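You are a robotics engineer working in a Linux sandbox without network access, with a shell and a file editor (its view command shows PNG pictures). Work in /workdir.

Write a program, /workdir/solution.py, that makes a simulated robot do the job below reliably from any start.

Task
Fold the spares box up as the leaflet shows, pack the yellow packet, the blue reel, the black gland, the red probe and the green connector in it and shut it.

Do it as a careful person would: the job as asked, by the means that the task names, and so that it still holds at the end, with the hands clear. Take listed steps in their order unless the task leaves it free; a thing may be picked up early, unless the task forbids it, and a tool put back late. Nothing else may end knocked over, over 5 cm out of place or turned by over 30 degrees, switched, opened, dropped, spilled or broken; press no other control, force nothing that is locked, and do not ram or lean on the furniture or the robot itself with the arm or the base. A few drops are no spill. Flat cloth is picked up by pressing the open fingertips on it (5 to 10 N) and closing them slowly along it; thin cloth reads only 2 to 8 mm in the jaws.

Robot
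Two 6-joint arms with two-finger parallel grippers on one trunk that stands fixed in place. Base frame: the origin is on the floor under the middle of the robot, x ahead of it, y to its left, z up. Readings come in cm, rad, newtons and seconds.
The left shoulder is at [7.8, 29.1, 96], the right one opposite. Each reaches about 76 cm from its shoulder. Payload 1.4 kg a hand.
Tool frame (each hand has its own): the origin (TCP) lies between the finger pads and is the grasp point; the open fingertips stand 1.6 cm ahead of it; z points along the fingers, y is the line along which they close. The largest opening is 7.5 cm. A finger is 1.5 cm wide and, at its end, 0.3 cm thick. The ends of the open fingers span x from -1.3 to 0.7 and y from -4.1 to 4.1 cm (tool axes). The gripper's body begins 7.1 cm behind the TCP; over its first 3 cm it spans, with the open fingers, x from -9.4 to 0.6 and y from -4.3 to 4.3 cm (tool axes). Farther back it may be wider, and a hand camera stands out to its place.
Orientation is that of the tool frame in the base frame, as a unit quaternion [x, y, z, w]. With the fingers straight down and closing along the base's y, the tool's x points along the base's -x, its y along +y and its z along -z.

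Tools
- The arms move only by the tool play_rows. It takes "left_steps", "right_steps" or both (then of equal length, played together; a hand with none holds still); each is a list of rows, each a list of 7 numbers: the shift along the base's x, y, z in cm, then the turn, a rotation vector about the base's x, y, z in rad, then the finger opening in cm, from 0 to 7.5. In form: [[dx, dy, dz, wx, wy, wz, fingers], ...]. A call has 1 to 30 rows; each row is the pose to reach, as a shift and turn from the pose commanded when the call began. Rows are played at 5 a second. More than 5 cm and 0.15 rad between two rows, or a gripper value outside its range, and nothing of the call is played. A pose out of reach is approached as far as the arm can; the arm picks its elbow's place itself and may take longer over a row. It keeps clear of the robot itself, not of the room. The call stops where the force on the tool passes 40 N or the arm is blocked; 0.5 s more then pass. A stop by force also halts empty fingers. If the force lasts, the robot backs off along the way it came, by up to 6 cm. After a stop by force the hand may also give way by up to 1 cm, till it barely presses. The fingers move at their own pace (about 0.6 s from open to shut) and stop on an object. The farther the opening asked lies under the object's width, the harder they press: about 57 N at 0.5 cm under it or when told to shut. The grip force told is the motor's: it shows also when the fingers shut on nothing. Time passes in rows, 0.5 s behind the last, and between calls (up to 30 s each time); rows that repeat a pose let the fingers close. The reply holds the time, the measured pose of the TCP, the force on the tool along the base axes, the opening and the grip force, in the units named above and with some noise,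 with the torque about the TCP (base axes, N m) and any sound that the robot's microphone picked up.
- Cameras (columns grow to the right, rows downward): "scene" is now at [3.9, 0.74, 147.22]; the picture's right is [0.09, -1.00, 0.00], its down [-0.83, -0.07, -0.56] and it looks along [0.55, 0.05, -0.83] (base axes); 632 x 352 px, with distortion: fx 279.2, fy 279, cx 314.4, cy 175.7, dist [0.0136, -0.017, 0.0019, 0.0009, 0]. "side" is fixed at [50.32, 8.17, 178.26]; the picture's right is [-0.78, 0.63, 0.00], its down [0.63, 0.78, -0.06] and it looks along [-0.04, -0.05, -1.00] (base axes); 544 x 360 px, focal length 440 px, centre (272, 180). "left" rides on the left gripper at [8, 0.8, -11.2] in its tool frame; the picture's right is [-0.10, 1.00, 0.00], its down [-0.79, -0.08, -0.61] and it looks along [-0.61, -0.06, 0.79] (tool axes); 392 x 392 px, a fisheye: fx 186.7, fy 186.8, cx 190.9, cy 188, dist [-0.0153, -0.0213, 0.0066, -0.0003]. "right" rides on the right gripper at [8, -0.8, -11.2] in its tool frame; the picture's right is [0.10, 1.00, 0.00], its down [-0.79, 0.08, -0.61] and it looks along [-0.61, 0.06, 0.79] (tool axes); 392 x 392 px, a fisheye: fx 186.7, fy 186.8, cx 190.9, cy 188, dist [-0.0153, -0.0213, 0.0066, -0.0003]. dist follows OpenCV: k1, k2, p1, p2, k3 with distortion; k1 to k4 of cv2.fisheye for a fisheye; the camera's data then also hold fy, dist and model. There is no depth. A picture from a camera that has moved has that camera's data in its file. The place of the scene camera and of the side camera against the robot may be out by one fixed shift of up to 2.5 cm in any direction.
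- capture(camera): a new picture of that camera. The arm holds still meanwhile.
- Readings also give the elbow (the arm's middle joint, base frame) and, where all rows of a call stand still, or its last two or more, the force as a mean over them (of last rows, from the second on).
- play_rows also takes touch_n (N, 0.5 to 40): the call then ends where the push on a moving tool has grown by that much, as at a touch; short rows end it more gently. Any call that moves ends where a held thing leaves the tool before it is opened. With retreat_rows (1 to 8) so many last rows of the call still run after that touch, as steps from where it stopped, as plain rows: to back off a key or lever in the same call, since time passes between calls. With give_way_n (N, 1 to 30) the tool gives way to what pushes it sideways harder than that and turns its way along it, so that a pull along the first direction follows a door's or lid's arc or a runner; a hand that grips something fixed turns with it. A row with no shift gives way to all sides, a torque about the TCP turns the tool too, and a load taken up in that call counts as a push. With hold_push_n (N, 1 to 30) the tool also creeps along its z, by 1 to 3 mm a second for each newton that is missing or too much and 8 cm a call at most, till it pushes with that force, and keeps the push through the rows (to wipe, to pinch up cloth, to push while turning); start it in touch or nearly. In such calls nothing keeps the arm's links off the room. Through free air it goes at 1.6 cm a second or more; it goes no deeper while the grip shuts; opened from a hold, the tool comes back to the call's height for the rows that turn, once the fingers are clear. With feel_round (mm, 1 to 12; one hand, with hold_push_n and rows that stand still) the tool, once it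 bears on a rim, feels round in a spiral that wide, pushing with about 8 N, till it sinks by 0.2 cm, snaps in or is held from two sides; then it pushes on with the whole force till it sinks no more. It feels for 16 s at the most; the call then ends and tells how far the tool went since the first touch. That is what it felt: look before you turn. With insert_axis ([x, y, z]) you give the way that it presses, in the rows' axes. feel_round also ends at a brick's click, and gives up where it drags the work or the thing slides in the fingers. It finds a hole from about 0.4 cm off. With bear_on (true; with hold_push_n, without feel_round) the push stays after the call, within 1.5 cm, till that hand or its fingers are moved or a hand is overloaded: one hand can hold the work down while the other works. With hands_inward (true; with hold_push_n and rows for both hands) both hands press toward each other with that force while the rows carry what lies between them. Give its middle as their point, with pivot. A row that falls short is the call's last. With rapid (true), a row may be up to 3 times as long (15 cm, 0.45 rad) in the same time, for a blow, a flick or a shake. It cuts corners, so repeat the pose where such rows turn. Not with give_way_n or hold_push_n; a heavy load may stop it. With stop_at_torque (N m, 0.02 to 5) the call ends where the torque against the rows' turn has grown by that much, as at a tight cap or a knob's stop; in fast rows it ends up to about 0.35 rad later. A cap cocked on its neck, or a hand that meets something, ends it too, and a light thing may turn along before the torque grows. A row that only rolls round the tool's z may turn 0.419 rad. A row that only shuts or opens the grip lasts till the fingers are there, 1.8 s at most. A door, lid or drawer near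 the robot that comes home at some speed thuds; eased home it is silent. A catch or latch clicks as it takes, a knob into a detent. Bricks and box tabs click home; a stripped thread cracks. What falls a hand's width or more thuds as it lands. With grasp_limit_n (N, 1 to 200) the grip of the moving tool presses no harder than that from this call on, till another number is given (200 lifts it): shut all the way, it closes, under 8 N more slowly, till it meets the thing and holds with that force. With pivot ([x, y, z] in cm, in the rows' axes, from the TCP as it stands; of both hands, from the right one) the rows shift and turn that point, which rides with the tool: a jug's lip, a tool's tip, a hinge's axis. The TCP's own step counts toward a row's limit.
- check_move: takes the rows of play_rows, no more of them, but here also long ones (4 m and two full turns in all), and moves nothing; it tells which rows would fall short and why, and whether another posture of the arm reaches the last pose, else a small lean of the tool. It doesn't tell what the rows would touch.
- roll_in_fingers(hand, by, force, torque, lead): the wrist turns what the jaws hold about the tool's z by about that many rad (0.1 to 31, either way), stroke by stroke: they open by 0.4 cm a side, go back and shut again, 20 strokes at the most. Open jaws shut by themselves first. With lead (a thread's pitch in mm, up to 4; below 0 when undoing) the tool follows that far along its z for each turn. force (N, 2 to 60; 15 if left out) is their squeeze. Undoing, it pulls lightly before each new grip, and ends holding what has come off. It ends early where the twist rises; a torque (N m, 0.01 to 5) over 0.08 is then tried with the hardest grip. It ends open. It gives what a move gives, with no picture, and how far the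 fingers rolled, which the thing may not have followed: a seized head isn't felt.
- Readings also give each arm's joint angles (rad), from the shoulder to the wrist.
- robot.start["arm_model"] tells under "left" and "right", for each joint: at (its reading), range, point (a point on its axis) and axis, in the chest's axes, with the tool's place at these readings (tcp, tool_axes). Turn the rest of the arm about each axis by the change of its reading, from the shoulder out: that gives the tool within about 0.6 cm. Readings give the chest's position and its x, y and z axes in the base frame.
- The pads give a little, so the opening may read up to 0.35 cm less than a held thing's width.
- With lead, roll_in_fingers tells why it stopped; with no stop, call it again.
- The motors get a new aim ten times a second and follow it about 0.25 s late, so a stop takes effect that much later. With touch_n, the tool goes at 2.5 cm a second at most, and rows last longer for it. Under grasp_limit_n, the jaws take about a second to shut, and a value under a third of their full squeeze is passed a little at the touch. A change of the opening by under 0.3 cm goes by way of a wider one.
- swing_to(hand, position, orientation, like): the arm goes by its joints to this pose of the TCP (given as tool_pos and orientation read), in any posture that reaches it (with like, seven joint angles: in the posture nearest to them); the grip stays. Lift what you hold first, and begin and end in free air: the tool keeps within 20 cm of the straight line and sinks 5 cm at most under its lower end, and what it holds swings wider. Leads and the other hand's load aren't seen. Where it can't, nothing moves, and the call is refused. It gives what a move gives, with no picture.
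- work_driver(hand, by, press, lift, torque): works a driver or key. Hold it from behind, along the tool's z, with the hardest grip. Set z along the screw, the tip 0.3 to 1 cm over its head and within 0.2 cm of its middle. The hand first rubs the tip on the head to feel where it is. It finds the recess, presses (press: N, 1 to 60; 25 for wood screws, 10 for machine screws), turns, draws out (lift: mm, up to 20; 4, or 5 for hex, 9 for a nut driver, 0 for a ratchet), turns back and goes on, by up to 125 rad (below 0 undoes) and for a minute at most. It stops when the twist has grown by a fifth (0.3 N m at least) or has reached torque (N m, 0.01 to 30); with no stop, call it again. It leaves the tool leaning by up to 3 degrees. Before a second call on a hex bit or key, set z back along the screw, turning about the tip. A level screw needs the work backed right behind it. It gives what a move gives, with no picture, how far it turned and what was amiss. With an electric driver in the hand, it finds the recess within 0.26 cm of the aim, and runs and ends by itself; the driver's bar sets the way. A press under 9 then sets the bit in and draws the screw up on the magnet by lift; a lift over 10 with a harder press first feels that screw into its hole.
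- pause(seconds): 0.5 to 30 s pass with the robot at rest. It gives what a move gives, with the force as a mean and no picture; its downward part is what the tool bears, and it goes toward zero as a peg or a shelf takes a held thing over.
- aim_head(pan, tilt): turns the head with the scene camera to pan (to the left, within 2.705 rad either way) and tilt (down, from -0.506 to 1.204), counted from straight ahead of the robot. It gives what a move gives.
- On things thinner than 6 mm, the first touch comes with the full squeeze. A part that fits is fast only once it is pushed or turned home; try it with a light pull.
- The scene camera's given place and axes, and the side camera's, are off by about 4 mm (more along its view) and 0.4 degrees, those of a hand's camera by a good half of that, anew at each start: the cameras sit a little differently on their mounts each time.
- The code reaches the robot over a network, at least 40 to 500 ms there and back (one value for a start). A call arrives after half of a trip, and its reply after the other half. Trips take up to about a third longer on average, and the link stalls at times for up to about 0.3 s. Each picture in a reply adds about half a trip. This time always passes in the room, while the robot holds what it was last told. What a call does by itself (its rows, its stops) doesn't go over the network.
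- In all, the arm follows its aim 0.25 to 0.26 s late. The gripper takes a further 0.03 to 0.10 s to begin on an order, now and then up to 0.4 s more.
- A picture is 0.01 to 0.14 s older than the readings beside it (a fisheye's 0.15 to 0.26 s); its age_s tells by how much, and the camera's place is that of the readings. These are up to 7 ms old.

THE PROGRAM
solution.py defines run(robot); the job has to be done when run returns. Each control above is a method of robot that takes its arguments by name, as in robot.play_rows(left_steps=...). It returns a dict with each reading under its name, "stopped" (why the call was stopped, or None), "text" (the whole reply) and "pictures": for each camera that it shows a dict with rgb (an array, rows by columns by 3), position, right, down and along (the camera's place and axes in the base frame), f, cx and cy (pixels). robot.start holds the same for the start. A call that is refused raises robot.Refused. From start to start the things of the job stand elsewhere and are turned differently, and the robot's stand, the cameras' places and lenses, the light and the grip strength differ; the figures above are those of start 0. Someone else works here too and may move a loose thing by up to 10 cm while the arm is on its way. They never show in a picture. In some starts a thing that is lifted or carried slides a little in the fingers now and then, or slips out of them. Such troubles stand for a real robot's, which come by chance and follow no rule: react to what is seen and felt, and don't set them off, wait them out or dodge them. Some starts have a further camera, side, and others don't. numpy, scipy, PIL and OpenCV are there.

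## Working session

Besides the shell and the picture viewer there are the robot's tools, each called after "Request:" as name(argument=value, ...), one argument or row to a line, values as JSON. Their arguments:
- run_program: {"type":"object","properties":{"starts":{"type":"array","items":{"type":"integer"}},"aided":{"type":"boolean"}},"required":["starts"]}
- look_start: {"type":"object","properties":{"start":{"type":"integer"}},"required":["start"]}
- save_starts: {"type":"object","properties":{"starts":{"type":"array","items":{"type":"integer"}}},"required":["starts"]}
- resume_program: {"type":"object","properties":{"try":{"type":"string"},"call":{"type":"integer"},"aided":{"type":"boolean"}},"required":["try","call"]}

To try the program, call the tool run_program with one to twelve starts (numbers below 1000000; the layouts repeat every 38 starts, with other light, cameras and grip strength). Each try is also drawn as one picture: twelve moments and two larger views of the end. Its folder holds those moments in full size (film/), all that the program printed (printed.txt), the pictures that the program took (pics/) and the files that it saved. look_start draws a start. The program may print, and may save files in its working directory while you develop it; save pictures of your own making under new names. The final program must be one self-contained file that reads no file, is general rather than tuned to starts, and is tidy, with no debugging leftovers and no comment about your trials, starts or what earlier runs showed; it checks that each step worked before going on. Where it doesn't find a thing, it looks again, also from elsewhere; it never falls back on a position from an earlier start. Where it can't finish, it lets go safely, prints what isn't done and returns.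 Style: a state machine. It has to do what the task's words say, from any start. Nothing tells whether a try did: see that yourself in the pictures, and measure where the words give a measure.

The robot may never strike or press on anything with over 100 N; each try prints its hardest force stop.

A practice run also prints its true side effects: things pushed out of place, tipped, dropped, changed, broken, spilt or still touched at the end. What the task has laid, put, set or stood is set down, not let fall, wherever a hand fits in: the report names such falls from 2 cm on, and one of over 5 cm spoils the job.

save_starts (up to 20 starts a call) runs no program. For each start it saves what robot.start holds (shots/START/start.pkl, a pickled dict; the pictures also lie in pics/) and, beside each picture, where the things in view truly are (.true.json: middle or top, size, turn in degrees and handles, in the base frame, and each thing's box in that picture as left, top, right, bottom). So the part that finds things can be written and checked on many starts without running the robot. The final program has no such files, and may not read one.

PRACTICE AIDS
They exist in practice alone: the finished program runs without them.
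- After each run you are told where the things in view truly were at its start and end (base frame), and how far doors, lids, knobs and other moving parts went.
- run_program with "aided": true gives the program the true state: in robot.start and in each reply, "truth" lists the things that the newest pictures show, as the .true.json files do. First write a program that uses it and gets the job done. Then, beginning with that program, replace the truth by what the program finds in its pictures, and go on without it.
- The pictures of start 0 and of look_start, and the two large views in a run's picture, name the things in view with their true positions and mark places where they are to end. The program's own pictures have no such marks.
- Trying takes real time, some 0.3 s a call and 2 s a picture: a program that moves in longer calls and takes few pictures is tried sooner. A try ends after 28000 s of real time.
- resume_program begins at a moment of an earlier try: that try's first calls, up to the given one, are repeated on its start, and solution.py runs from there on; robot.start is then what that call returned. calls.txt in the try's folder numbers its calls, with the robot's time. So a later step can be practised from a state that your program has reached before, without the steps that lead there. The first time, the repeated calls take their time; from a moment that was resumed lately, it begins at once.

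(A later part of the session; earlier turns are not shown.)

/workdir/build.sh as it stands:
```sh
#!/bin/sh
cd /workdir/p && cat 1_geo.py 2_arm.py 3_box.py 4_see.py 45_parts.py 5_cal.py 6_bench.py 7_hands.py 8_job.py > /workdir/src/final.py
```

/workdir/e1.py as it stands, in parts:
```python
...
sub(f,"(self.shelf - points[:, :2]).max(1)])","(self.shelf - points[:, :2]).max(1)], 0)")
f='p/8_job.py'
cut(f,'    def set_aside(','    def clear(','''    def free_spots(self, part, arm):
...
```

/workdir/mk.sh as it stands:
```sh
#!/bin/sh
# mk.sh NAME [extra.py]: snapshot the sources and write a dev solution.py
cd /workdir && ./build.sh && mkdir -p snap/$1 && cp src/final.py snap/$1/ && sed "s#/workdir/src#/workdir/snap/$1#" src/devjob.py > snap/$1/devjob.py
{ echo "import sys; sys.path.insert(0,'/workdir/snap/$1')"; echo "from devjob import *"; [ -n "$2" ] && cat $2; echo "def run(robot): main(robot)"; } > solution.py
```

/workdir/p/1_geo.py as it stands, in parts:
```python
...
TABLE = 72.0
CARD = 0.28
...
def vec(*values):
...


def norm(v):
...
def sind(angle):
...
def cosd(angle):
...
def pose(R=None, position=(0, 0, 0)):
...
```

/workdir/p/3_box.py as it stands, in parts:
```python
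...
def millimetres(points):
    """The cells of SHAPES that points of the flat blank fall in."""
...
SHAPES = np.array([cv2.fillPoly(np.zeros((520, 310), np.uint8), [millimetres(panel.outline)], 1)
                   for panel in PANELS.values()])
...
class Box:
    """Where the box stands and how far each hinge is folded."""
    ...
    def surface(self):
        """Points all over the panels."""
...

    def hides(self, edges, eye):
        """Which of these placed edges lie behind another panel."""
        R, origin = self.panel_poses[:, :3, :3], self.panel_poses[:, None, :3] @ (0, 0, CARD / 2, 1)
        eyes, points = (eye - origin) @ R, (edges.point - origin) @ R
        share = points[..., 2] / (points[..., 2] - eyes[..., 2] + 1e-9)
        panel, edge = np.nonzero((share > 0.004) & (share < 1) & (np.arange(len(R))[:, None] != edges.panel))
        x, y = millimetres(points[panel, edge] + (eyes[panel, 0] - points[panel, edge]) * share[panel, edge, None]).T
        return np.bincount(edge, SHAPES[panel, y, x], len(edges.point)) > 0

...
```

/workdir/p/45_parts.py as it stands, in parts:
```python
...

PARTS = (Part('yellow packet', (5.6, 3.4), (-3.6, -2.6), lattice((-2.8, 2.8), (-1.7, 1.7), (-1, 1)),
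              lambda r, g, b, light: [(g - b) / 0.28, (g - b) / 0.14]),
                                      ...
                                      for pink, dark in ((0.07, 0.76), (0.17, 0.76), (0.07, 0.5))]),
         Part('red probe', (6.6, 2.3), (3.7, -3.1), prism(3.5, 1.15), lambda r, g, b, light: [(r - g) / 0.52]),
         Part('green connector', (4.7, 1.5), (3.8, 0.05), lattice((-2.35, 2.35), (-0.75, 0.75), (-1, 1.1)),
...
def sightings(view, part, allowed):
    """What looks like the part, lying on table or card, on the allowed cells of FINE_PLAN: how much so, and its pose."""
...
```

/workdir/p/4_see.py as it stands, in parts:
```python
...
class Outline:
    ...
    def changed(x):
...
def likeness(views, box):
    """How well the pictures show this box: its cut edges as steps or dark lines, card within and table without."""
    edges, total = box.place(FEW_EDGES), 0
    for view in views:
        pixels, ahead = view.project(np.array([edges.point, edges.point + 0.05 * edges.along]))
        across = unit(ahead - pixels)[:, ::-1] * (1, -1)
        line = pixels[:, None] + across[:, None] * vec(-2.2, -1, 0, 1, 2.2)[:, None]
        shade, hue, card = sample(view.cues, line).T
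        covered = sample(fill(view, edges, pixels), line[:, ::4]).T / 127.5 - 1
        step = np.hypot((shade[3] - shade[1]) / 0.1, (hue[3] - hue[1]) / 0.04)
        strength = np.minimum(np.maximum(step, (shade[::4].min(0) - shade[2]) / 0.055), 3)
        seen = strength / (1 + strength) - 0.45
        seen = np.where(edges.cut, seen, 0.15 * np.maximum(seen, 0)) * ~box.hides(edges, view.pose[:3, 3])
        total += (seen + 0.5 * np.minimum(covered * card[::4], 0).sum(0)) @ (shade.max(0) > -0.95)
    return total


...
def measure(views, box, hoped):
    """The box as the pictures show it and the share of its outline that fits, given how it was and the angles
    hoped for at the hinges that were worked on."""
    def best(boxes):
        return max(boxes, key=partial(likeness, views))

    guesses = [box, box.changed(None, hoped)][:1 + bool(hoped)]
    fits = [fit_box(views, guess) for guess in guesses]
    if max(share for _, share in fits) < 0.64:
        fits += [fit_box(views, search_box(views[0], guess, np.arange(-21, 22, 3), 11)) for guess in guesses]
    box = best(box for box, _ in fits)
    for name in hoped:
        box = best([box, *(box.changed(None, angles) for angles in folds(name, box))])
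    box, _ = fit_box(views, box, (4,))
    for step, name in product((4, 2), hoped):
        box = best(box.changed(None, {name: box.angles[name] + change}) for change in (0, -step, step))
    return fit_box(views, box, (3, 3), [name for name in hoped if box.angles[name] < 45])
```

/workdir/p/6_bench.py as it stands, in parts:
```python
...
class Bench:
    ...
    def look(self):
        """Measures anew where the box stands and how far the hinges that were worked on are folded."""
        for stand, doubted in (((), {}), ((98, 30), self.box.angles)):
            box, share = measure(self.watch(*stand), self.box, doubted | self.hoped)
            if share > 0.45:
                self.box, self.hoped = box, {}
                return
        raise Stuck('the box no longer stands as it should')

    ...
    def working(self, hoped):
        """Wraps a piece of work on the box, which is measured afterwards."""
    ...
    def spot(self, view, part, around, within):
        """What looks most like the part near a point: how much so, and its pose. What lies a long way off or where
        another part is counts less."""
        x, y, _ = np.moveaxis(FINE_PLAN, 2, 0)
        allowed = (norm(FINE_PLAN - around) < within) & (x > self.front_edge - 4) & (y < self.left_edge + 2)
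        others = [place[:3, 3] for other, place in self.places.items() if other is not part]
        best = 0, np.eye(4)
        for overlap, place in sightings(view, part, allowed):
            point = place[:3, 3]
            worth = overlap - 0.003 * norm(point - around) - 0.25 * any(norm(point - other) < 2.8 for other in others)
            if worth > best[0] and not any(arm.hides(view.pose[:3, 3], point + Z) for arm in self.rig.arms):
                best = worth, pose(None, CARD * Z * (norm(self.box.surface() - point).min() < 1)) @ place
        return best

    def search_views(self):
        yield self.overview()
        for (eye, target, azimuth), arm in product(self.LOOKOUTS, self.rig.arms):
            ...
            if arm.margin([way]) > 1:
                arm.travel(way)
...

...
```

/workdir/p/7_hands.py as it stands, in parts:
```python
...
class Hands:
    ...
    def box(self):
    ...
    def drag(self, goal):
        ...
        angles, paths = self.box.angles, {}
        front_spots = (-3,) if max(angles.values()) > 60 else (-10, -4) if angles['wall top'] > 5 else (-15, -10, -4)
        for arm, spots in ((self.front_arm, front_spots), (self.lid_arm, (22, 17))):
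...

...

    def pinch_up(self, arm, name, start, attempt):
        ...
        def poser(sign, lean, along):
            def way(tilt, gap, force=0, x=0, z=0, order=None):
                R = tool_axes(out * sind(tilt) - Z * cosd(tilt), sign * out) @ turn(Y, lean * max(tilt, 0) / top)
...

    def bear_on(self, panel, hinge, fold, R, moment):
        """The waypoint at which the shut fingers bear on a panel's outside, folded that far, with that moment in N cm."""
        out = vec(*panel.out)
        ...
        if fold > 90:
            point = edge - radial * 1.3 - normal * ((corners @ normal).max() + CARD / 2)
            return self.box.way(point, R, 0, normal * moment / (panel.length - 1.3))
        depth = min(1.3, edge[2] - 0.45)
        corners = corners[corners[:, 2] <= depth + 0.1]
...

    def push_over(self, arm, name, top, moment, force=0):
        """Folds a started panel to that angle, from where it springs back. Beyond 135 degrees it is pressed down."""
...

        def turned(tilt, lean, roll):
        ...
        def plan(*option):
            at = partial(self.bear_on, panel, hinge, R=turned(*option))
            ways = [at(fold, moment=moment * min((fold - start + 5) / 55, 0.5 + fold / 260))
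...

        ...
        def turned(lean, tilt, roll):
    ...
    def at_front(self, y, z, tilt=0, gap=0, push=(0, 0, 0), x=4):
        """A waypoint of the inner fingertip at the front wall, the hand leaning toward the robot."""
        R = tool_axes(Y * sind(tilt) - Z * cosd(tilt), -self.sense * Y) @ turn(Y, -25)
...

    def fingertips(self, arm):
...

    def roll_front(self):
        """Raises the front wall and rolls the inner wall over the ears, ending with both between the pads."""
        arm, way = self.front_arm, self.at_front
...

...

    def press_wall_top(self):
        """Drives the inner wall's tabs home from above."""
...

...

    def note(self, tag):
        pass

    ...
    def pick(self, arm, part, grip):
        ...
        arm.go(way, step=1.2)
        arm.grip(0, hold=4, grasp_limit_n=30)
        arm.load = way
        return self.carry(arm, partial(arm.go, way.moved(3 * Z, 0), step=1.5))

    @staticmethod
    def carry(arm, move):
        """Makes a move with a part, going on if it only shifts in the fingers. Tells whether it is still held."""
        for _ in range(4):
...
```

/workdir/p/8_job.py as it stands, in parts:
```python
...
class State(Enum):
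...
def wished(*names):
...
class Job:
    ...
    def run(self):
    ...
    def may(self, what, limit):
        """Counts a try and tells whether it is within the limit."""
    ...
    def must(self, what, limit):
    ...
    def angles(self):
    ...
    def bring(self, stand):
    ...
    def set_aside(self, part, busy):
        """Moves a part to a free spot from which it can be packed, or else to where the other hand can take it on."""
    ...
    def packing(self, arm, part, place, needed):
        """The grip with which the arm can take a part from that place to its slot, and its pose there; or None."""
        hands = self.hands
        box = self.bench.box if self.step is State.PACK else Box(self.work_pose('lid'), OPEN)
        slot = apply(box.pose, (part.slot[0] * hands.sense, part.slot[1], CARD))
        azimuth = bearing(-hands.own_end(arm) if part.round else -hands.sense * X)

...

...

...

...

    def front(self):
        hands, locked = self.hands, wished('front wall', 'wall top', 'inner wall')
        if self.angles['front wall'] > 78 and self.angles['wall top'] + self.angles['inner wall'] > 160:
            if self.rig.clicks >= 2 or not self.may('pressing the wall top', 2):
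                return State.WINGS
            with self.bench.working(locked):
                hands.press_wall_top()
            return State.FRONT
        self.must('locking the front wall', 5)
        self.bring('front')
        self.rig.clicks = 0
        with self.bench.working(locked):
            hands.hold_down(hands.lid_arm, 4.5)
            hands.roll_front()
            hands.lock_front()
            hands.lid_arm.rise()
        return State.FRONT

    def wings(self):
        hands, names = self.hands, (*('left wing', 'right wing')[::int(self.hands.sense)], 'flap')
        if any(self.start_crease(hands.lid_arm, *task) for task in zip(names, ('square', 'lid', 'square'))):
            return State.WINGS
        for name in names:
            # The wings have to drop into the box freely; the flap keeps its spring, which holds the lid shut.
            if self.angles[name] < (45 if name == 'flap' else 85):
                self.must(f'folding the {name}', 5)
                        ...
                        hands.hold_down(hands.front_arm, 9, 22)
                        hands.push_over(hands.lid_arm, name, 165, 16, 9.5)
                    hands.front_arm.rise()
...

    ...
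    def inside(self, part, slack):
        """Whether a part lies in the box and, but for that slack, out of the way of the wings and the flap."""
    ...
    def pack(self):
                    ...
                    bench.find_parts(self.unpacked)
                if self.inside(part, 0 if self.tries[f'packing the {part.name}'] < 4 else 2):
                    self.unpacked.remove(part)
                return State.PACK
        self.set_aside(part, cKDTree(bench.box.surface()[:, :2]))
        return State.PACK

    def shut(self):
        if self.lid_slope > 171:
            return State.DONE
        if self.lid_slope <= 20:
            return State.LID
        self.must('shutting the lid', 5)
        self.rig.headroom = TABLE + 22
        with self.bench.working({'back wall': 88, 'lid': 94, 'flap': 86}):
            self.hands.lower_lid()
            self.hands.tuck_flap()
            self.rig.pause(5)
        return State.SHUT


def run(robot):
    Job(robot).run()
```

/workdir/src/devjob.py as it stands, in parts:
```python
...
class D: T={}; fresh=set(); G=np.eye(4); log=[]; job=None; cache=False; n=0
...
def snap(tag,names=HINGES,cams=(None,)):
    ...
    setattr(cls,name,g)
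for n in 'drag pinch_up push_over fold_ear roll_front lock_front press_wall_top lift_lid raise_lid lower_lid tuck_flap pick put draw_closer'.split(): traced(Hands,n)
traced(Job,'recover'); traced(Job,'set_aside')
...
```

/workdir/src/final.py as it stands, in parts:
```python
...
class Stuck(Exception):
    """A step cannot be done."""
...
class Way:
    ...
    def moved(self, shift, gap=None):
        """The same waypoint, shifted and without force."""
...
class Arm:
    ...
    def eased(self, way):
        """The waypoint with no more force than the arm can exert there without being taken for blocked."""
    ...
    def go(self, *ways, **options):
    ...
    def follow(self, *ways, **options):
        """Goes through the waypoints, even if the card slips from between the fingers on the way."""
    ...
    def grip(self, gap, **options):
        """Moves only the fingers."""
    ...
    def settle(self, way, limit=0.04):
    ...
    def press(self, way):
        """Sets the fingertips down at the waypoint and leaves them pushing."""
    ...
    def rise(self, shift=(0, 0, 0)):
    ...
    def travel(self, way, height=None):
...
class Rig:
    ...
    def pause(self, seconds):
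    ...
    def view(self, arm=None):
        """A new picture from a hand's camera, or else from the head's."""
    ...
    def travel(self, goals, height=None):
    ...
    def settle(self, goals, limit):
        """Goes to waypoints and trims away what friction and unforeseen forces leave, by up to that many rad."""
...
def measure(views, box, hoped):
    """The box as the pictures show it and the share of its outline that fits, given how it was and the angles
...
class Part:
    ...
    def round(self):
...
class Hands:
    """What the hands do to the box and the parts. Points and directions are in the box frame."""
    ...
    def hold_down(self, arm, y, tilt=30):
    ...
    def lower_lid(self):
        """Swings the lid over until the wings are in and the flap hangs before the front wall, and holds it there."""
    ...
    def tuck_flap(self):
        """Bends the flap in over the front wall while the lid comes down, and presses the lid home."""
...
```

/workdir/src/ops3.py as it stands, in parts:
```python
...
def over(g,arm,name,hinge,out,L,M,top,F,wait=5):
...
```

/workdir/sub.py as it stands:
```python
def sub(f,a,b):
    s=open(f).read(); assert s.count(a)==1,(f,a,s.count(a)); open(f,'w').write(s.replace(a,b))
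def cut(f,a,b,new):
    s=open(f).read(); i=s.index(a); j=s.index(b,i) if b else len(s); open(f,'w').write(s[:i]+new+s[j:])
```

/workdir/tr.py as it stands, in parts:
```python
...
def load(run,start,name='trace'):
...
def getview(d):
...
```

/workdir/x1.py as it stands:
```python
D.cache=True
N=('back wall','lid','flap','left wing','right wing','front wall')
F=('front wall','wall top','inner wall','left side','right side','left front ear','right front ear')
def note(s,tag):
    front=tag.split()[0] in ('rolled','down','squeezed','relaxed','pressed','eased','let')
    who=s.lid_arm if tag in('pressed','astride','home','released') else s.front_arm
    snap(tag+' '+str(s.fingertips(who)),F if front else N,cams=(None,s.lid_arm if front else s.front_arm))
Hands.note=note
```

```bash
cd /workdir && python3 - <<'E'
from sub import *
f='p/7_hands.py'
cut(f,'    def roll_front(self):','    def press_wall_top(self):','''    def work_front(self, way, **options):
        """A move at the front wall. A stop ends only this move: letting go would make the wall spring open."""
        try:
            self.front_arm.follow(self.front_arm.eased(way), **options)
        except Stopped:
            self.lid_arm.follow(self.lid_arm.pressing, step=1)

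    def roll_front(self):
        """Raises the front wall and rolls the inner wall over the ears, ending with both between the pads."""
        arm, way = self.front_arm, self.at_front
        # A wall that has sprung back half rolled no longer draws itself upright: the outer finger has to push it.
        again = self.box.angles['front wall'] > 20
        if again:
            arm.travel(way(-12, 11, 42, 5))
            ways = [way(-12, 6.3, 42, 5), way(-7.5, 6.3, 42, 5, (0, 1, -1)), way(-3.7, 6.2, 39, 4.8, (0, 3.5, -3))]
        else:
            arm.travel(way(-20, 6, 35))
            arm.go(way(-19.5, 0.7, 35), step=1.5, hold=1)
            ways = [way(-16.5, 0.7, 35)]
            ways += [way(-7.15 - reach * cosd(fold), 0.14 + reach * sind(fold), 35, gap, vec(0, sind(fold), cosd(fold)) * 1.5)
                     for fold, reach, gap in ((15, 8.8, 0), (30, 8.5, 0), (45, 8.2, 0), (60, 8, 1.5), (75, 8, 2.5), (90, 8, 3.5))]
            ways += [way(-5.5, 7.8, 35, 4.4, (0, 2, -0.5)), way(-4.6, 7.2, 35, 4.9, (0, 2.5, -2.5)),
                     way(-3.5, 6.4, 35, 4.8, (0, 3.5, -4.5))]
        ways += [way(y, z, tilt, gap, (0, inward, -down)) for y, z, tilt, gap, inward, down in
                 ((-3.45, 5.4, 33, 4.5, 3.5, 6), (-3.45, 4.5, 26, 4.3, 3, 7), (-3.55, 3.55, 17, 3.95, 1.5, 7))]
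        arm.follow(*ways, step=1.2, ramp=True, hold=1, grasp_limit_n=200)
        self.note('rolled')
        for inward, down in ((0, 8), (3, 12), (-3, 12), (4, 16), (-5, 16), (4, 17.5), (-5, 17.5)):
            if self.fingertips(arm)[2] < 2:
                break
            self.work_front(way(-3.6, 2.4, 8, 3.75, (0, inward, -down)), step=1, hold=1)
            if self.fingertips(arm)[2] < 2.8:
                break
        self.note(f'down {inward} {down}')
        self.work_front(way(-4.7, 1.6, -2, 2.6, -3.5 * Z), step=1.2, ramp=True)

    def straddle_front(self):
        """Lowers the open fingers over a front wall that stands rolled over."""
        way = self.at_front(-4.7, 1.6, -2, 3.4)
        self.front_arm.travel(way.moved(8 * Z))
        self.front_arm.settle(way.moved(5 * Z))
        self.front_arm.go(way, step=1.2, grasp_limit_n=200)

    def lock_front(self):
        """Squeezes the inner wall's foot up to the slots and eases off, so that the tabs drop into them; lets go."""
        arm, way = self.front_arm, self.at_front
        for slack in (0.05, 0.12, 0.02, 0.08):
            if self.rig.clicks >= 2 or arm.gap > 4.3:
                break
            for tilt, gap in ((-8, 1.7), (0, 1.1)):
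                self.work_front(replace(way(-6.05, 1.15, tilt, gap), gap=0), step=0.5, hold=4)
            self.note('squeezed')
            if (width := arm.gap + slack) > 1.3:
                break
            self.work_front(way(-6.25, 1.15, 0, width), hold=4)
            self.note(f'relaxed {slack}')
            self.work_front(way(-6.25, 1.15, 0, width, -9 * Z), step=0.7, hold=2)
            self.note('eased')
            self.work_front(way(-5.6, 1.3, -4, 2.2), step=1, hold=1)
        for x, z in ((4, 2), (4, 2), (4.3, 2.6), (7, 9)):
            arm.follow(way(-3.5, z, 0, 6.5, x=x), step=2)
        self.note('let go')

''')
sub(f,'''    def bear_on(self, panel, hinge, fold, R, moment):
        """The waypoint at which the shut fingers bear on a panel's outside, folded that far, with that moment in N cm."""''',
'''    def bear_on(self, panel, hinge, fold, R, moment, bite):
        """The waypoint at which the shut fingers bear on a panel's outside, folded that far, with that moment in N cm.
        Their tips reach past its edge by the bite."""''')
sub(f,'''            point = edge - radial * 1.3 - normal * ((corners @ normal).max() + CARD / 2)
            return self.box.way(point, R, 0, normal * moment / (panel.length - 1.3))
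        depth = min(1.3, edge[2] - 0.45)''','''            bite = np.interp(fold, (90, 135), (1.3, bite))
            point = edge - radial * bite - normal * ((corners @ normal).max() + CARD / 2)
            return self.box.way(point, R, 0, normal * moment / (panel.length - bite))
        depth = min(1.3, edge[2] - 0.45)''')
sub(f,"def push_over(self, arm, name, top, moment, force=0):","def push_over(self, arm, name, top, moment, force=0, bite=1.3):")
sub(f,"at = partial(self.bear_on, panel, hinge, R=turned(*option))","at = partial(self.bear_on, panel, hinge, R=turned(*option), bite=bite)")
sub(f,'''        arm.grip(0, hold=4, grasp_limit_n=30)
        arm.load = way
''','''        arm.grip(0, hold=4, grasp_limit_n=30)
        if arm.gap < 0.7 * part.size[1]:
            arm.grip(way.gap, hold=2)
            arm.go(way.moved(8 * Z), step=2)
            return False
        arm.load = way
''')
sub(f,'''    def note(self, tag):''','''    def press_lid(self):
        """Presses a lid that is nearly shut home, next to the flap."""
        self.front_arm.press(self.box.way((0, -3.5, 5), self.inward(self.front_arm, 20), 0, -10 * Z))
        self.rig.pause(10)
        self.front_arm.rise()

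    def note(self, tag):''')
f='p/8_job.py'
sub(f,"hands.push_over(hands.lid_arm, name, 165, 16, 9.5)","hands.push_over(hands.lid_arm, name, 165, 16, 9.5, min(2.3, 1.2 + 0.5 * self.tries[f'folding the {name}']))")
f='p/45_parts.py'
sub(f,"(-3.6, -2.6)","(-3.9, -2.6)"); sub(f,"(3.7, -3.1)","(3.15, -3.1)")
f='p/3_box.py'
cut(f,"    def hides(self, edges, eye):","    def way(",'''    def hides(self, points, eye, own=-1):
        """Which of these points lie behind a panel other than their own."""
        R, origin = self.panel_poses[:, :3, :3], self.panel_poses[:, None, :3] @ (0, 0, CARD / 2, 1)
        eyes, local = (eye - origin) @ R, (points - origin) @ R
        share = local[..., 2] / (local[..., 2] - eyes[..., 2] + 1e-9)
        panel, point = np.nonzero((share > 0.004) & (share < 1) & (np.arange(len(R))[:, None] != own))
        x, y = millimetres(local[panel, point] + (eyes[panel, 0] - local[panel, point]) * share[panel, point, None]).T
        return np.bincount(point, SHAPES[panel, y, x], len(points)) > 0

''')
sub('p/4_see.py',"~box.hides(edges, view.pose[:3, 3])","~box.hides(edges.point, view.pose[:3, 3], edges.panel)")
f='p/6_bench.py'
cut(f,"        best = 0, np.eye(4)","    def search_views",'''        best, eye, surface = (0, np.eye(4)), view.pose[:3, 3], self.box.surface()
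        walls = surface[np.abs(surface[:, 2] - TABLE - 1.7) < 0.9, :2]
        for overlap, place in sightings(view, part, allowed):
            point = place[:3, 3]
            worth = overlap - 0.16 * norm(point - around) / within - 0.25 * any(norm(point - other) < 2.8 for other in others)
            hidden = self.box.hides(point + [1.3 * Z], eye)[0] or any(arm.hides(eye, point + Z) for arm in self.rig.arms)
            if worth > best[0] and not hidden and norm(walls - point[:2]).min(initial=99) > 0.4 * part.size[1]:
                best = worth, pose(None, CARD * Z * (norm(surface - point).min() < 1)) @ place
        return best

''')
sub(f,'''        """What looks most like the part near a point: how much so, and its pose. What lies a long way off or where
        another part is counts less."""''','''        """What looks most like the part near a point: how much so, and its pose. What lies a long way off or where
        another part is counts less, and what would lie in or behind a wall of the box is a shadow."""''')
E
grep -n "def norm" -A4 p/1_geo.py; cat > q18.py <<'E'
from tr import *
import glob
for d in sorted(glob.glob('runs/063_start*')):
    s=int(d.split('start')[1]); out=[]
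    for e in load('063',s,'log'):
        if e['kind']!='look' or 'true' not in e or e['before'][1]['front wall']<78: continue
        views=[getview(v) for v in e['views']]; box=Box(*e['got']).changed(None,{'front wall':90,'wall top':84,'inner wall':96})
        l0=likeness(views,box); l1=max(likeness(views,box.changed(None,{'front wall':w,'wall top':.46*r,'inner wall':.54*r})) for w in (40,48,56) for r in (85,100,115,130))
        out.append('%s%.0f'%('*'*(e['true'][1]['front wall']<78),l0-l1))
    print(s,*out)
E
./build.sh && python3 q18.py
```

```text
41:def norm(v):
42-    return np.linalg.norm(v, axis=-1)
43-
44-
45-def unit(v):
12
13 100 99 96 98 97 95 102 102 96 103 90 78 78 69 68 98
15 95 89 95 96 93 82 83 78 87 86 89 86 65 55 47 51 42 93
18 106 105 *-104 *-109 *-110 *-104 *-110 *-109 *-105 *-108 *-103 *-101 *-101 *-72 *-43 *-45 *-42 *-48 *-45 *-56
19 103 105 105 103 103 103 103 104 101 101 107 98 96 100 99 95 79 76 101
22 103 105 107 109 107 108 108 106 109 114 110 110 102 107 101 76 67 106
3 89 86 83 90 84 82 87 81 90 87 89 86 84 79 81 80 86
34 108 107 107 103 103 107 104 107 110 107 102 68 81 81 60 57 96
36 76 78 75 75 74 76 74 70 77 72 72
5 91 87 94 91 97 98 94 96 94 98 95 98 85 76 75 77 99 87 98 93 99 96 84 79 73 68 91 117 100 104 117
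7 84 79 91 85 80 82 88 85 84 93 86 90 88 89 82 75 71 70 68 84 75 79
9 92 89 91 90 88 84 95 89 90 89 94 90 91 87 91 -16 11
```

```bash
cd /workdir && python3 - <<'E'
from sub import *
f='p/8_job.py'
cut(f,"    def front(self):","    def wings(self):",'''    def front(self):
        """The wall is locked once both tabs have been heard to click home."""
        hands, locked = self.hands, wished('front wall', 'wall top', 'inner wall')
        standing = self.angles['front wall'] > 78 and self.angles['wall top'] + self.angles['inner wall'] > 160
        if not standing:
            self.must('rolling over the front wall', 7)
            self.rig.clicks = 0
        elif self.rig.clicks >= 2 or not self.may('driving the tabs home', 7):
            return State.WINGS
        elif self.tries['driving the tabs home'] % 2:
            with self.bench.working(locked):
                hands.press_wall_top()
            return State.FRONT
        self.bring('front')
        with self.bench.working(locked):
            hands.hold_down(hands.lid_arm, 4.5)
            if standing:
                hands.straddle_front()
            else:
                hands.roll_front()
            hands.lock_front()
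            hands.lid_arm.rise()
        return State.FRONT

''')
sub(f,'''    def wings(self):
        hands, names =''','''    def wings(self):
        if self.angles['front wall'] < 70:
            return State.FRONT
        hands, names =''')
sub(f,'''        hands = self.hands
        if self.lid_slope > (36''','''        hands = self.hands
        if self.angles['front wall'] < 70:
            return State.FRONT
        if self.lid_slope > (36''')
cut(f,"    def shut(self):","def run(robot)",'''    def shut(self):
        shut = {'back wall': 88, 'lid': 93, 'flap': 86}
        if self.angles['front wall'] < 70:
            raise Stuck('the front wall has come open')
        if self.lid_slope <= 20:
            return State.LID
        if self.lid_slope > 163 and self.angles['flap'] > 70:
            if self.lid_slope > (176 if self.may('pressing the lid', 2) else 171):
                return State.DONE
            self.must('shutting the lid', 6)
            with self.bench.working(shut):
                self.hands.press_lid()
            return State.SHUT
        self.must('shutting the lid', 6)
        self.rig.headroom = TABLE + 22
        with self.bench.working(shut):
            self.hands.lower_lid()
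            self.hands.tuck_flap()
            self.rig.pause(5)
        return State.SHUT


''')
sub(f,'''                if self.inside(part, 0 if self.tries[f'packing the {part.name}'] < 4 else 2):
                    self.unpacked.remove(part)
                return State.PACK
        self.set_aside(part, cKDTree(bench.box.surface()[:, :2]))
''','''                if self.inside(part, 0 if self.tries[f'packing the {part.name}'] < 3 else 2):
                    self.unpacked.remove(part)
                return State.PACK
        if self.inside(part, 2):
            self.unpacked.remove(part)
        else:
            self.set_aside(part, cKDTree(bench.box.surface()[:, :2]))
''')
f='p/6_bench.py'
sub(f,'''        """Measures anew where the box stands and how far the hinges that were worked on are folded."""
        for stand, doubted in (((), {}), ((98, 30), self.box.angles)):''','''        """Measures anew where the box stands, how far the hinges that were worked on are folded and whether
        the front wall still holds."""
        wall = {'front wall': 90} if self.box.angles['front wall'] > 78 else {}
        for stand, doubted in (((), wall), ((98, 30), self.box.angles)):''')
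E
cat > q19.py <<'E'
from tr import *
for s in sys.argv[2:]:
    out=[]
    for e in load(sys.argv[1],s,'log'):
        if e['kind']!='look' or 'true' not in e or e['before'][1]['front wall']<78: continue
        views=[getview(v) for v in e['views']]; box,share=measure(views,Box(*e['before']),{'front wall':90}|e['hoped']); A=box.angles
        out.append('%s%.0f/%.0f'%('*'*(e['true'][1]['front wall']<78),A['front wall'],A['wall top']+A['inner wall']))
    print(s,*out,flush=True)
E
./build.sh; (python3 q19.py 063 18 15 > /tmp/a &  python3 q19.py 063 7 34 > /tmp/b; wait; cat /tmp/a /tmp/b)
```

```text
18 90/187 90/187 *50/117 *48/117 *52/117 *52/117 *52/117 *52/117 *54/110 *50/117 *50/117 *52/117 *47/117 *47/110 *42/117 *42/117 *42/117 *37/110 *37/110 *44/110
15 88/188 88/188 88/188 88/188 88/188 88/188 88/180 88/188 88/188 88/188 88/188 88/180 86/188 86/188 78/152 78/124 78/180 88/188
7 88/194 88/194 90/194 90/194 88/194 90/194 90/194 86/194 90/194 88/180 90/194 90/194 90/180 80/138 90/194 90/194 90/194 90/194 90/194 90/194 86/194 90/194
34 90/188 90/188 90/188 90/188 90/188 90/188 90/188 92/188 92/188 92/188 92/188 86/180 90/124 90/124 88/188 84/180 88/188
```

```bash
cd /workdir && python3 - <<'E'
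from sub import *
f='p/6_bench.py'
sub(f,'''        """Measures anew where the box stands, how far the hinges that were worked on are folded and whether
        the front wall still holds."""
        wall = {'front wall': 90} if self.box.angles['front wall'] > 78 else {}
        for stand, doubted in (((), wall), ((98, 30), self.box.angles)):''','''        """Measures anew where the box stands and how far the hinges that were worked on are folded."""
        for stand, doubted in (((), {}), ((98, 30), self.box.angles)):''')
f='p/4_see.py'
sub(f,'''    box = best(box for box, _ in fits)
''','''    box = best(box for box, _ in fits)
    if box.angles['front wall'] > 78:
        # It may have sprung open again.
        box = best([box, *(box.changed(None, {'front wall': wall, 'wall top': 52, 'inner wall': 62}) for wall in (42, 52))])
''')
E
sed -i "s/{'front wall':90}|e\['hoped'\]/e['hoped']/" q19.py; ./build.sh; (python3 q19.py 063 18 > /tmp/a &  python3 q19.py 063 15 > /tmp/b; wait; cat /tmp/a /tmp/b)
sed -i "s/'rolled','down','squeezed','relaxed','pressed','eased','let'/'rolled','down','squeezed','relaxed','pressed','eased','let'/" x1.py
sed -i "s/for n in 'drag pinch_up/for n in 'press_lid straddle_front drag pinch_up/" src/devjob.py
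cat > x3.py <<'E'
D.cache=True
F=('front wall','wall top','inner wall','left side','right side','left front ear','right front ear')
def note(s,tag):
    if tag.split()[0] in ('rolled','down','squeezed','relaxed','pressed','eased','let'): snap(tag+' '+str(s.fingertips(s.front_arm)),F,cams=(None,))
Hands.note=note
E
./mk.sh e x3.py; cat fk.sh; (./fk.sh 6 > /tmp/a & ./fk.sh 36 > /tmp/b; wait; tail -5 /tmp/a /tmp/b | cut -c1-400)
```

```text
18 90/187 90/187 *52/114 *52/114 *52/114 *52/114 *52/114 *52/114 *52/114 *52/114 *52/114 *52/114 *52/114 *42/114 *42/114 *42/114 *42/114 *42/114 *42/114 *42/114
15 88/188 88/188 88/188 88/188 88/188 88/188 88/188 88/188 88/188 88/188 88/188 88/188 88/188 88/188 88/188 88/188 88/188 88/188
#!/bin/sh
python3 fake.py "$@" 2>&1 | grep -v 'rise leave\|^pinch_up\|^fold_ear' | grep '===\|margin\|drag\|draw_\|END\|Stopped\|Error\|<.* -[0-9.]*>\|<.* 0\.[0-8]>' | cut -c1-100 | awk '{printf "%s%s", (/===/?"\n":" | "), $0}' | tr -s ' 'tail: option used in invalid context -- 5
```

```bash
cd /workdir && cut -c1-600 /tmp/a; echo; cut -c1-600 /tmp/b
```

```text
=== start 6 | drag | drag | margin right -0.2 <genexpr> start_crease pinch_up | Stopped because packing the yellow packet failed. Not done: packing the parts, shutting the box. | END PACK 1133 s cpu 41


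=== start 36 | drag | drag | margin left -0.0 <genexpr> start_crease pinch_up | margin left -0.0 set_aside pick | Stopped because packing the yellow packet failed. Not done: packing the parts, shutting the box. | END PACK 1169 s cpu 40
```

```bash
cd /workdir && python3 - <<'E'
from tr import *
for s in (19,22,34,13,15,7,5,3):
    print(s,[round(a['gap'],1) for r in load('063',s) if 'pick' in r['who'] and 'grip' in r['who'] and r['k'].get('grasp_limit_n')==30 for a in r['arms'].values() if a['goal']])
E
grep -n "gap" fake.py | head
```

```text
19 [5.5, 2.5, 1.4, 3.3, 5.1, 2.5, 2.2, 1.4]
22 [5.5, 4.2, 2.2, 1.4, 3.4, 5.0, 2.5, 2.2, 1.4]
34 [2.5, 2.2, 3.3, 5.0, 2.5, 2.2, 1.4]
13 [3.3, 5.1, 2.5, 1.4, 3.3, 5.1, 2.5, 2.2, 1.4]
15 [3.3, 5.1, 2.5, 2.5, 3.3, 5.1, 2.5, 2.2, 1.4]
7 [5.7, 3.4, 5.0, 2.5, 1.4, 3.3, 5.0, 2.5, 2.2, 1.4]
5 [2.1, 4.6, 3.3, 5.0, 2.5, 2.2, 2.2, 2.2, 1.4]
3 [3.4, 1.4, 3.3, 4.9, 2.5, 2.2, 1.4]
17:                r=rows[-1]; s.st[h+'_tool_pos']=list(np.array(s.st[h+'_tool_pos'])+r[:3]); s.st[h+'_finger_gap']=max(r[6],.85)
```

```bash
cd /workdir && sed -n 12,20p fake.py | cut -c1-220
```

```text
    def play_rows(s,**kw):
        for h in ('left','right'):
            rows=kw.get(h+'_steps')
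            if rows:
                a=np.array([[0]*7]+rows); assert len(rows)<=30 and np.linalg.norm(np.diff(a[:,:3],axis=0),axis=1).max()<5.01
                r=rows[-1]; s.st[h+'_tool_pos']=list(np.array(s.st[h+'_tool_pos'])+r[:3]); s.st[h+'_finger_gap']=max(r[6],.85)
                s.st[h+'_orientation']=list((Rotation.from_rotvec(r[3:6])*Rotation.from_quat(s.st[h+'_orientation'])).as_quat()); n=len(rows)
        s.st['clock']+=n/5+.5; return s.reply()
    def capture(s,camera): return s.reply(pictures={camera:s.start['pictures'].get(camera)})
```

Request:
run_program(
  starts=[12,18,36,6,10,11,16,17,23,24,25,26],
  aided=true,
)

```text
start 12: the program ran to its end; ended at 1634 s after 701 calls; force stops 0; side effects: none; picture: runs/064_start12/film.png
truly, at the start (base frame, cm): spares box middle [50.8, 4.6, 72.1], turned 175.0 degrees; yellow packet middle [41.2, 27.7, 73.0], turned -8.0 degrees; spares box inside top [50.8, 4.5, 72.3], turned 175.0 degrees; blue reel middle [75.3, 37.2, 72.9], turned 34.0 degrees; black gland middle [51.4, 29.6, 73.1], turned -36.0 degrees; red probe middle [40.6, -31.0, 73.0], turned -19.0 degrees; green connector middle [70.0, -31.4, 73.0], turned 90.0 degrees; spares box right front ear middle [40.0, 15.3, 72.1], turned to -0.0 degrees (shut 90.0, open 0.0); spares box right side middle [39.2, 5.6, 72.1], turned to 0.0 degrees (shut 90.0, open 0.0); spares box right back ear middle [38.4, -4.0, 72.1], turned to 0.0 degrees (shut 90.0, open 0.0); spares box inner wall middle [52.2, 20.0, 72.1], turned to -0.0 degrees (shut 90.0, open 0.0); spares box wall top middle [51.9, 17.2, 72.1], turned to -0.0 degrees (shut 90.0, open 0.0); spares box front wall middle [51.7, 14.3, 72.1], turned to -0.0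 degrees (shut 90.0, open 0.0); spares box right lid wing middle [38.6, -13.6, 72.1], turned to 0.0 degrees (shut 90.0, open 0.0); spares box back wall middle [50.0, -5.1, 72.1], turned to -0.0 degrees (shut 90.0, open 0.0); spares box lid middle [49.2, -14.2, 72.1], turned to -0.0 degrees (shut 90.0, open 0.0)
truly, at the end (base frame, cm): spares box middle [45.0, -0.8, 72.2], turned -179.0 degrees; yellow packet middle [40.6, 33.2, 73.0], turned 6.0 degrees; spares box inside top [45.0, -1.0, 72.3], turned -179.0 degrees; blue reel middle [67.2, 36.5, 72.9], turned 33.0 degrees; black gland middle [51.4, 29.6, 73.1], turned -36.0 degrees; red probe middle [41.9, -40.1, 73.0], turned -105.0 degrees; green connector middle [52.8, -37.5, 73.0], turned 80.0 degrees; surge arrester socket middle [47.0, -53.5, 74.3], turned -83.0 degrees; black plug-in fuse middle [45.0, -61.0, 73.1], turned -86.0 degrees; spares box right lid wing middle [35.1, -20.2, 73.2], turned to 33.8 degrees (shut 90.0, open 0.0); spares box lid flap middle [45.5, -28.4, 72.7], turned to 15.7 degrees (shut 90.0, open 0.0); red plug-in fuse middle [45.0, -67.0, 73.1], turned -98.0 degrees; spares box lid middle [45.4, -19.7, 72.1], turned to 0.0 degrees (shut 90.0, open 0.0)
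truly, parts that move: spares box right front ear turns from 90 (shut) to 0 (open) degrees: -0 at the start, -30.1 to 172 on the way, 89.6 at the end; spares box right side turns from 90 (shut) to 0 (open) degrees: 0 at the start, 0 to 149 on the way, 88.8 at the end; spares box right back ear turns from 90 (shut) to 0 (open) degrees: 0 at the start, -30.6 to 172 on the way, 93.3 at the end; spares box inner wall turns from 90 (shut) to 0 (open) degrees: -0 at the start, -1.2 to 113.3 on the way, 97.4 at the end; spares box wall top turns from 90 (shut) to 0 (open) degrees: -0 at the start, -0.2 to 98.4 on the way, 81.7 at the end; spares box front wall turns from 90 (shut) to 0 (open) degrees: -0 at the start, -0.3 to 90.6 on the way, 89.5 at the end; spares box right lid wing turns from 90 (shut) to 0 (open) degrees: 0 at the start, -1.1 to 68.8 on the way, 33.8 at the end; spares box back wall turns from 90 (shut) to 0 (open) degrees: -0 at the start, -0.4 to 2.3 on the way, -0.1 at the end

start 18: the program ran to its end; ended at 1451 s after 731 calls; force stops 0; side effects: none; picture: runs/064_start18/film.png
truly, at the start (base frame, cm): spares box middle [42.1, 3.6, 72.1], turned 147.0 degrees; yellow packet middle [22.3, 13.9, 73.0], turned -88.0 degrees; spares box inside top [42.0, 3.5, 72.3], turned 147.0 degrees; blue reel middle [26.4, 22.2, 72.9], turned -131.0 degrees; black gland middle [53.2, 27.9, 73.1], turned 130.0 degrees; red probe middle [30.4, -46.3, 73.0], turned -101.0 degrees; green connector middle [61.9, -23.5, 73.0], turned -169.0 degrees; spares box right side middle [32.3, 10.1, 72.1], turned to 0.0 degrees (shut 90.0, open 0.0); surge arrester socket middle [32.0, -63.5, 74.3], turned -83.0 degrees; spares box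 right front ear middle [37.7, 18.2, 72.1], turned to -0.0 degrees (shut 90.0, open 0.0); spares box right back ear middle [27.0, 2.0, 72.1], turned to 0.0 degrees (shut 90.0, open 0.0); black fuse holder middle [45.0, -65.5, 75.1], turned -94.0 degrees; spares box front wall middle [47.5, 11.8, 72.1], turned to -0.0 degrees (shut 90.0, open 0.0); spares box back wall middle [36.8, -4.5, 72.1], turned to -0.0 degrees (shut 90.0, open 0.0); spares box wall top middle [49.1, 14.2, 72.1], turned to -0.0 degrees (shut 90.0, open 0.0); black plug-in fuse middle [30.0, -71.0, 73.1], turned -86.0 degrees
truly, at the end (base frame, cm): spares box middle [40.5, 0.8, 72.1], turned -179.0 degrees; yellow packet middle [44.6, 3.4, 73.3], turned 2.0 degrees; spares box inside top [40.5, 0.6, 72.3], turned -179.0 degrees; blue reel middle [43.6, -2.6, 73.2], turned -78.0 degrees; red probe middle [38.0, 4.2, 73.3], turned -89.0 degrees; green connector middle [36.5, 0.9, 73.3], turned -178.0 degrees; spares box wall top middle [40.3, 7.6, 77.3], turned to 80.8 degrees (shut 90.0, open 0.0); spares box right front ear middle [34.1, 7.5, 74.7], turned to 89.6 degrees (shut 90.0, open 0.0); spares box front wall middle [40.3, 7.9, 74.7], turned to 89.5 degrees (shut 90.0, open 0.0); spares box inner wall middle [40.3, 7.2, 74.8], turned to 98.3 degrees (shut 90.0, open 0.0); spares box lid flap middle [40.3, 6.8, 75.1], turned to 87.3 degrees (shut 90.0, open 0.0); spares box left front ear middle [46.6, 7.7, 74.7], turned to 89.6 degrees (shut 90.0, open 0.0); spares box lid middle [40.5, 0.1, 77.2], turned to 92.4 degrees (shut 90.0, open 0.0); spares box right lid wing middle [32.2, 0.2, 75.4], turned to 102.3 degrees (shut 90.0, open 0.0); spares box right side middle [31.3, 0.6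, 74.7], turned to 89.7 degrees (shut 90.0, open 0.0); spares box right back ear middle [34.3, -6.2, 74.7], turned to 90.8 degrees (shut 90.0, open 0.0)
truly, parts that move: spares box right side turns from 90 (shut) to 0 (open) degrees: 0 at the start, 0 to 148.8 on the way, 89.7 at the end; spares box right front ear turns from 90 (shut) to 0 (open) degrees: -0 at the start, -29.3 to 172 on the way, 89.6 at the end; spares box right back ear turns from 90 (shut) to 0 (open) degrees: 0 at the start, -29.8 to 172.1 on the way, 90.8 at the end; spares box front wall turns from 90 (shut) to 0 (open) degrees: -0 at the start, -0.2 to 90.6 on the way, 89.5 at the end; spares box back wall turns from 90 (shut) to 0 (open) degrees: -0 at the start, -0.5 to 90.6 on the way, 87.7 at the end; spares box wall top turns from 90 (shut) to 0 (open) degrees: -0 at the start, -0.2 to 98.1 on the way, 80.8 at the end; spares box lid flap turns from 90 (shut) to 0 (open) degrees: 0 at the start, 0 to 127.7 on the way, 87.3 at the end; spares box left lid wing turns from 90 (shut) to 0 (open) degrees: 0 at the start, 0 to 172 on the way, 102.7 at the end

start 36: the program ran to its end; ended at 1531 s after 678 calls; force stops 0; side effects: none; picture: runs/064_start36/film.png
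truly, at the start (base frame, cm): spares box middle [50.0, -20.2, 72.1], turned -28.0 degrees; yellow packet middle [63.5, 19.6, 73.0], turned -40.0 degrees; spares box inside top [50.1, -20.1, 72.3], turned -28.0 degrees; blue reel middle [41.7, 5.9, 72.9], turned 10.0 degrees; black gland middle [40.6, 19.8, 73.1], turned 13.0 degrees; red probe middle [43.4, -52.9, 73.0], turned -30.0 degrees; green connector middle [33.3, -40.9, 73.0], turned -69.0 degrees; spares box left front ear middle [35.1, -23.4, 72.1], turned to -0.0 degrees (shut 90.0, open 0.0); spares box left side middle [39.6, -14.8, 72.1], turned to 0.0 degrees (shut 90.0, open 0.0); spares box inner wall middle [42.8, -33.9, 72.1], turned to -0.0 degrees (shut 90.0, open 0.0); spares box wall top middle [44.1, -31.4, 72.1], turned to -0.0 degrees (shut 90.0, open 0.0); spares box front wall middle [45.5, -28.8, 72.1], turned to -0.0 degrees (shut 90.0, open 0.0); spares box left back ear middle [44.1, -6.2, 72.1], turned to 0.0 degrees (shut 90.0, open 0.0); spares box right front ear middle [55.8, -34.3, 72.1], turned to -0.0 degrees (shut 90.0, open 0.0); spares box back wall middle [54.5, -11.6, 72.1], turned to -0.0 degrees (shut 90.0, open 0.0); spares box right side middle [60.4, -25.6, 72.1], turned to 0.0 degrees (shut 90.0, open 0.0)
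truly, at the end (base frame, cm): spares box middle [39.2, -6.8, 72.1], turned -2.0 degrees; yellow packet middle [51.2, -46.5, 73.0], turned 160.0 degrees; spares box inside top [39.2, -6.6, 72.3], turned -2.0 degrees; blue reel middle [42.0, -43.5, 72.9], turned -10.0 degrees; black gland middle [54.1, 25.3, 73.1], turned 83.0 degrees; red probe middle [43.4, -52.9, 73.0], turned -30.0 degrees; green connector middle [33.3, -40.9, 73.0], turned -69.0 degrees; spares box lid flap middle [40.3, 20.5, 73.4], turned to 36.1 degrees (shut 90.0, open 0.0); spares box wall top middle [39.0, -13.6, 77.3], turned to 80.5 degrees (shut 90.0, open 0.0); surge arrester socket middle [42.0, -68.5, 74.3], turned -83.0 degrees; spares box left front ear middle [32.7, -13.4, 74.8], turned to 89.6 degrees (shut 90.0, open 0.0); spares box front wall middle [39.0, -13.9, 74.7], turned to 89.5 degrees (shut 90.0, open 0.0); spares box inner wall middle [39.0, -13.2, 74.9], turned to 98.6 degrees (shut 90.0, open 0.0); spares box left lid wing middle [29.5, 12.8, 72.8], turned to 20.1 degrees (shut 90.0, open 0.0)
truly, parts that move: spares box left front ear turns from 90 (shut) to 0 (open) degrees: -0 at the start, -31.6 to 169.6 on the way, 89.6 at the end; spares box left side turns from 90 (shut) to 0 (open) degrees: 0 at the start, 0 to 149.4 on the way, 88.8 at the end; spares box inner wall turns from 90 (shut) to 0 (open) degrees: -0 at the start, -1.4 to 111.7 on the way, 98.6 at the end; spares box wall top turns from 90 (shut) to 0 (open) degrees: -0 at the start, -0.2 to 98.1 on the way, 80.5 at the end; spares box front wall turns from 90 (shut) to 0 (open) degrees: -0 at the start, -0.2 to 90.6 on the way, 89.5 at the end; spares box left back ear turns from 90 (shut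) to 0 (open) degrees: 0 at the start, -32.1 to 171.9 on the way, 93.3 at the end; spares box right front ear turns from 90 (shut) to 0 (open) degrees: -0 at the start, -29.2 to 172 on the way, 89.6 at the end; spares box back wall turns from 90 (shut) to 0 (open) degrees: -0 at the start, -0.1 to 2.3 on the way, -0 at the end

start 6: the program ran to its end; ended at 1690 s after 952 calls; force stops 0; side effects: none; picture: runs/064_start6/film.png
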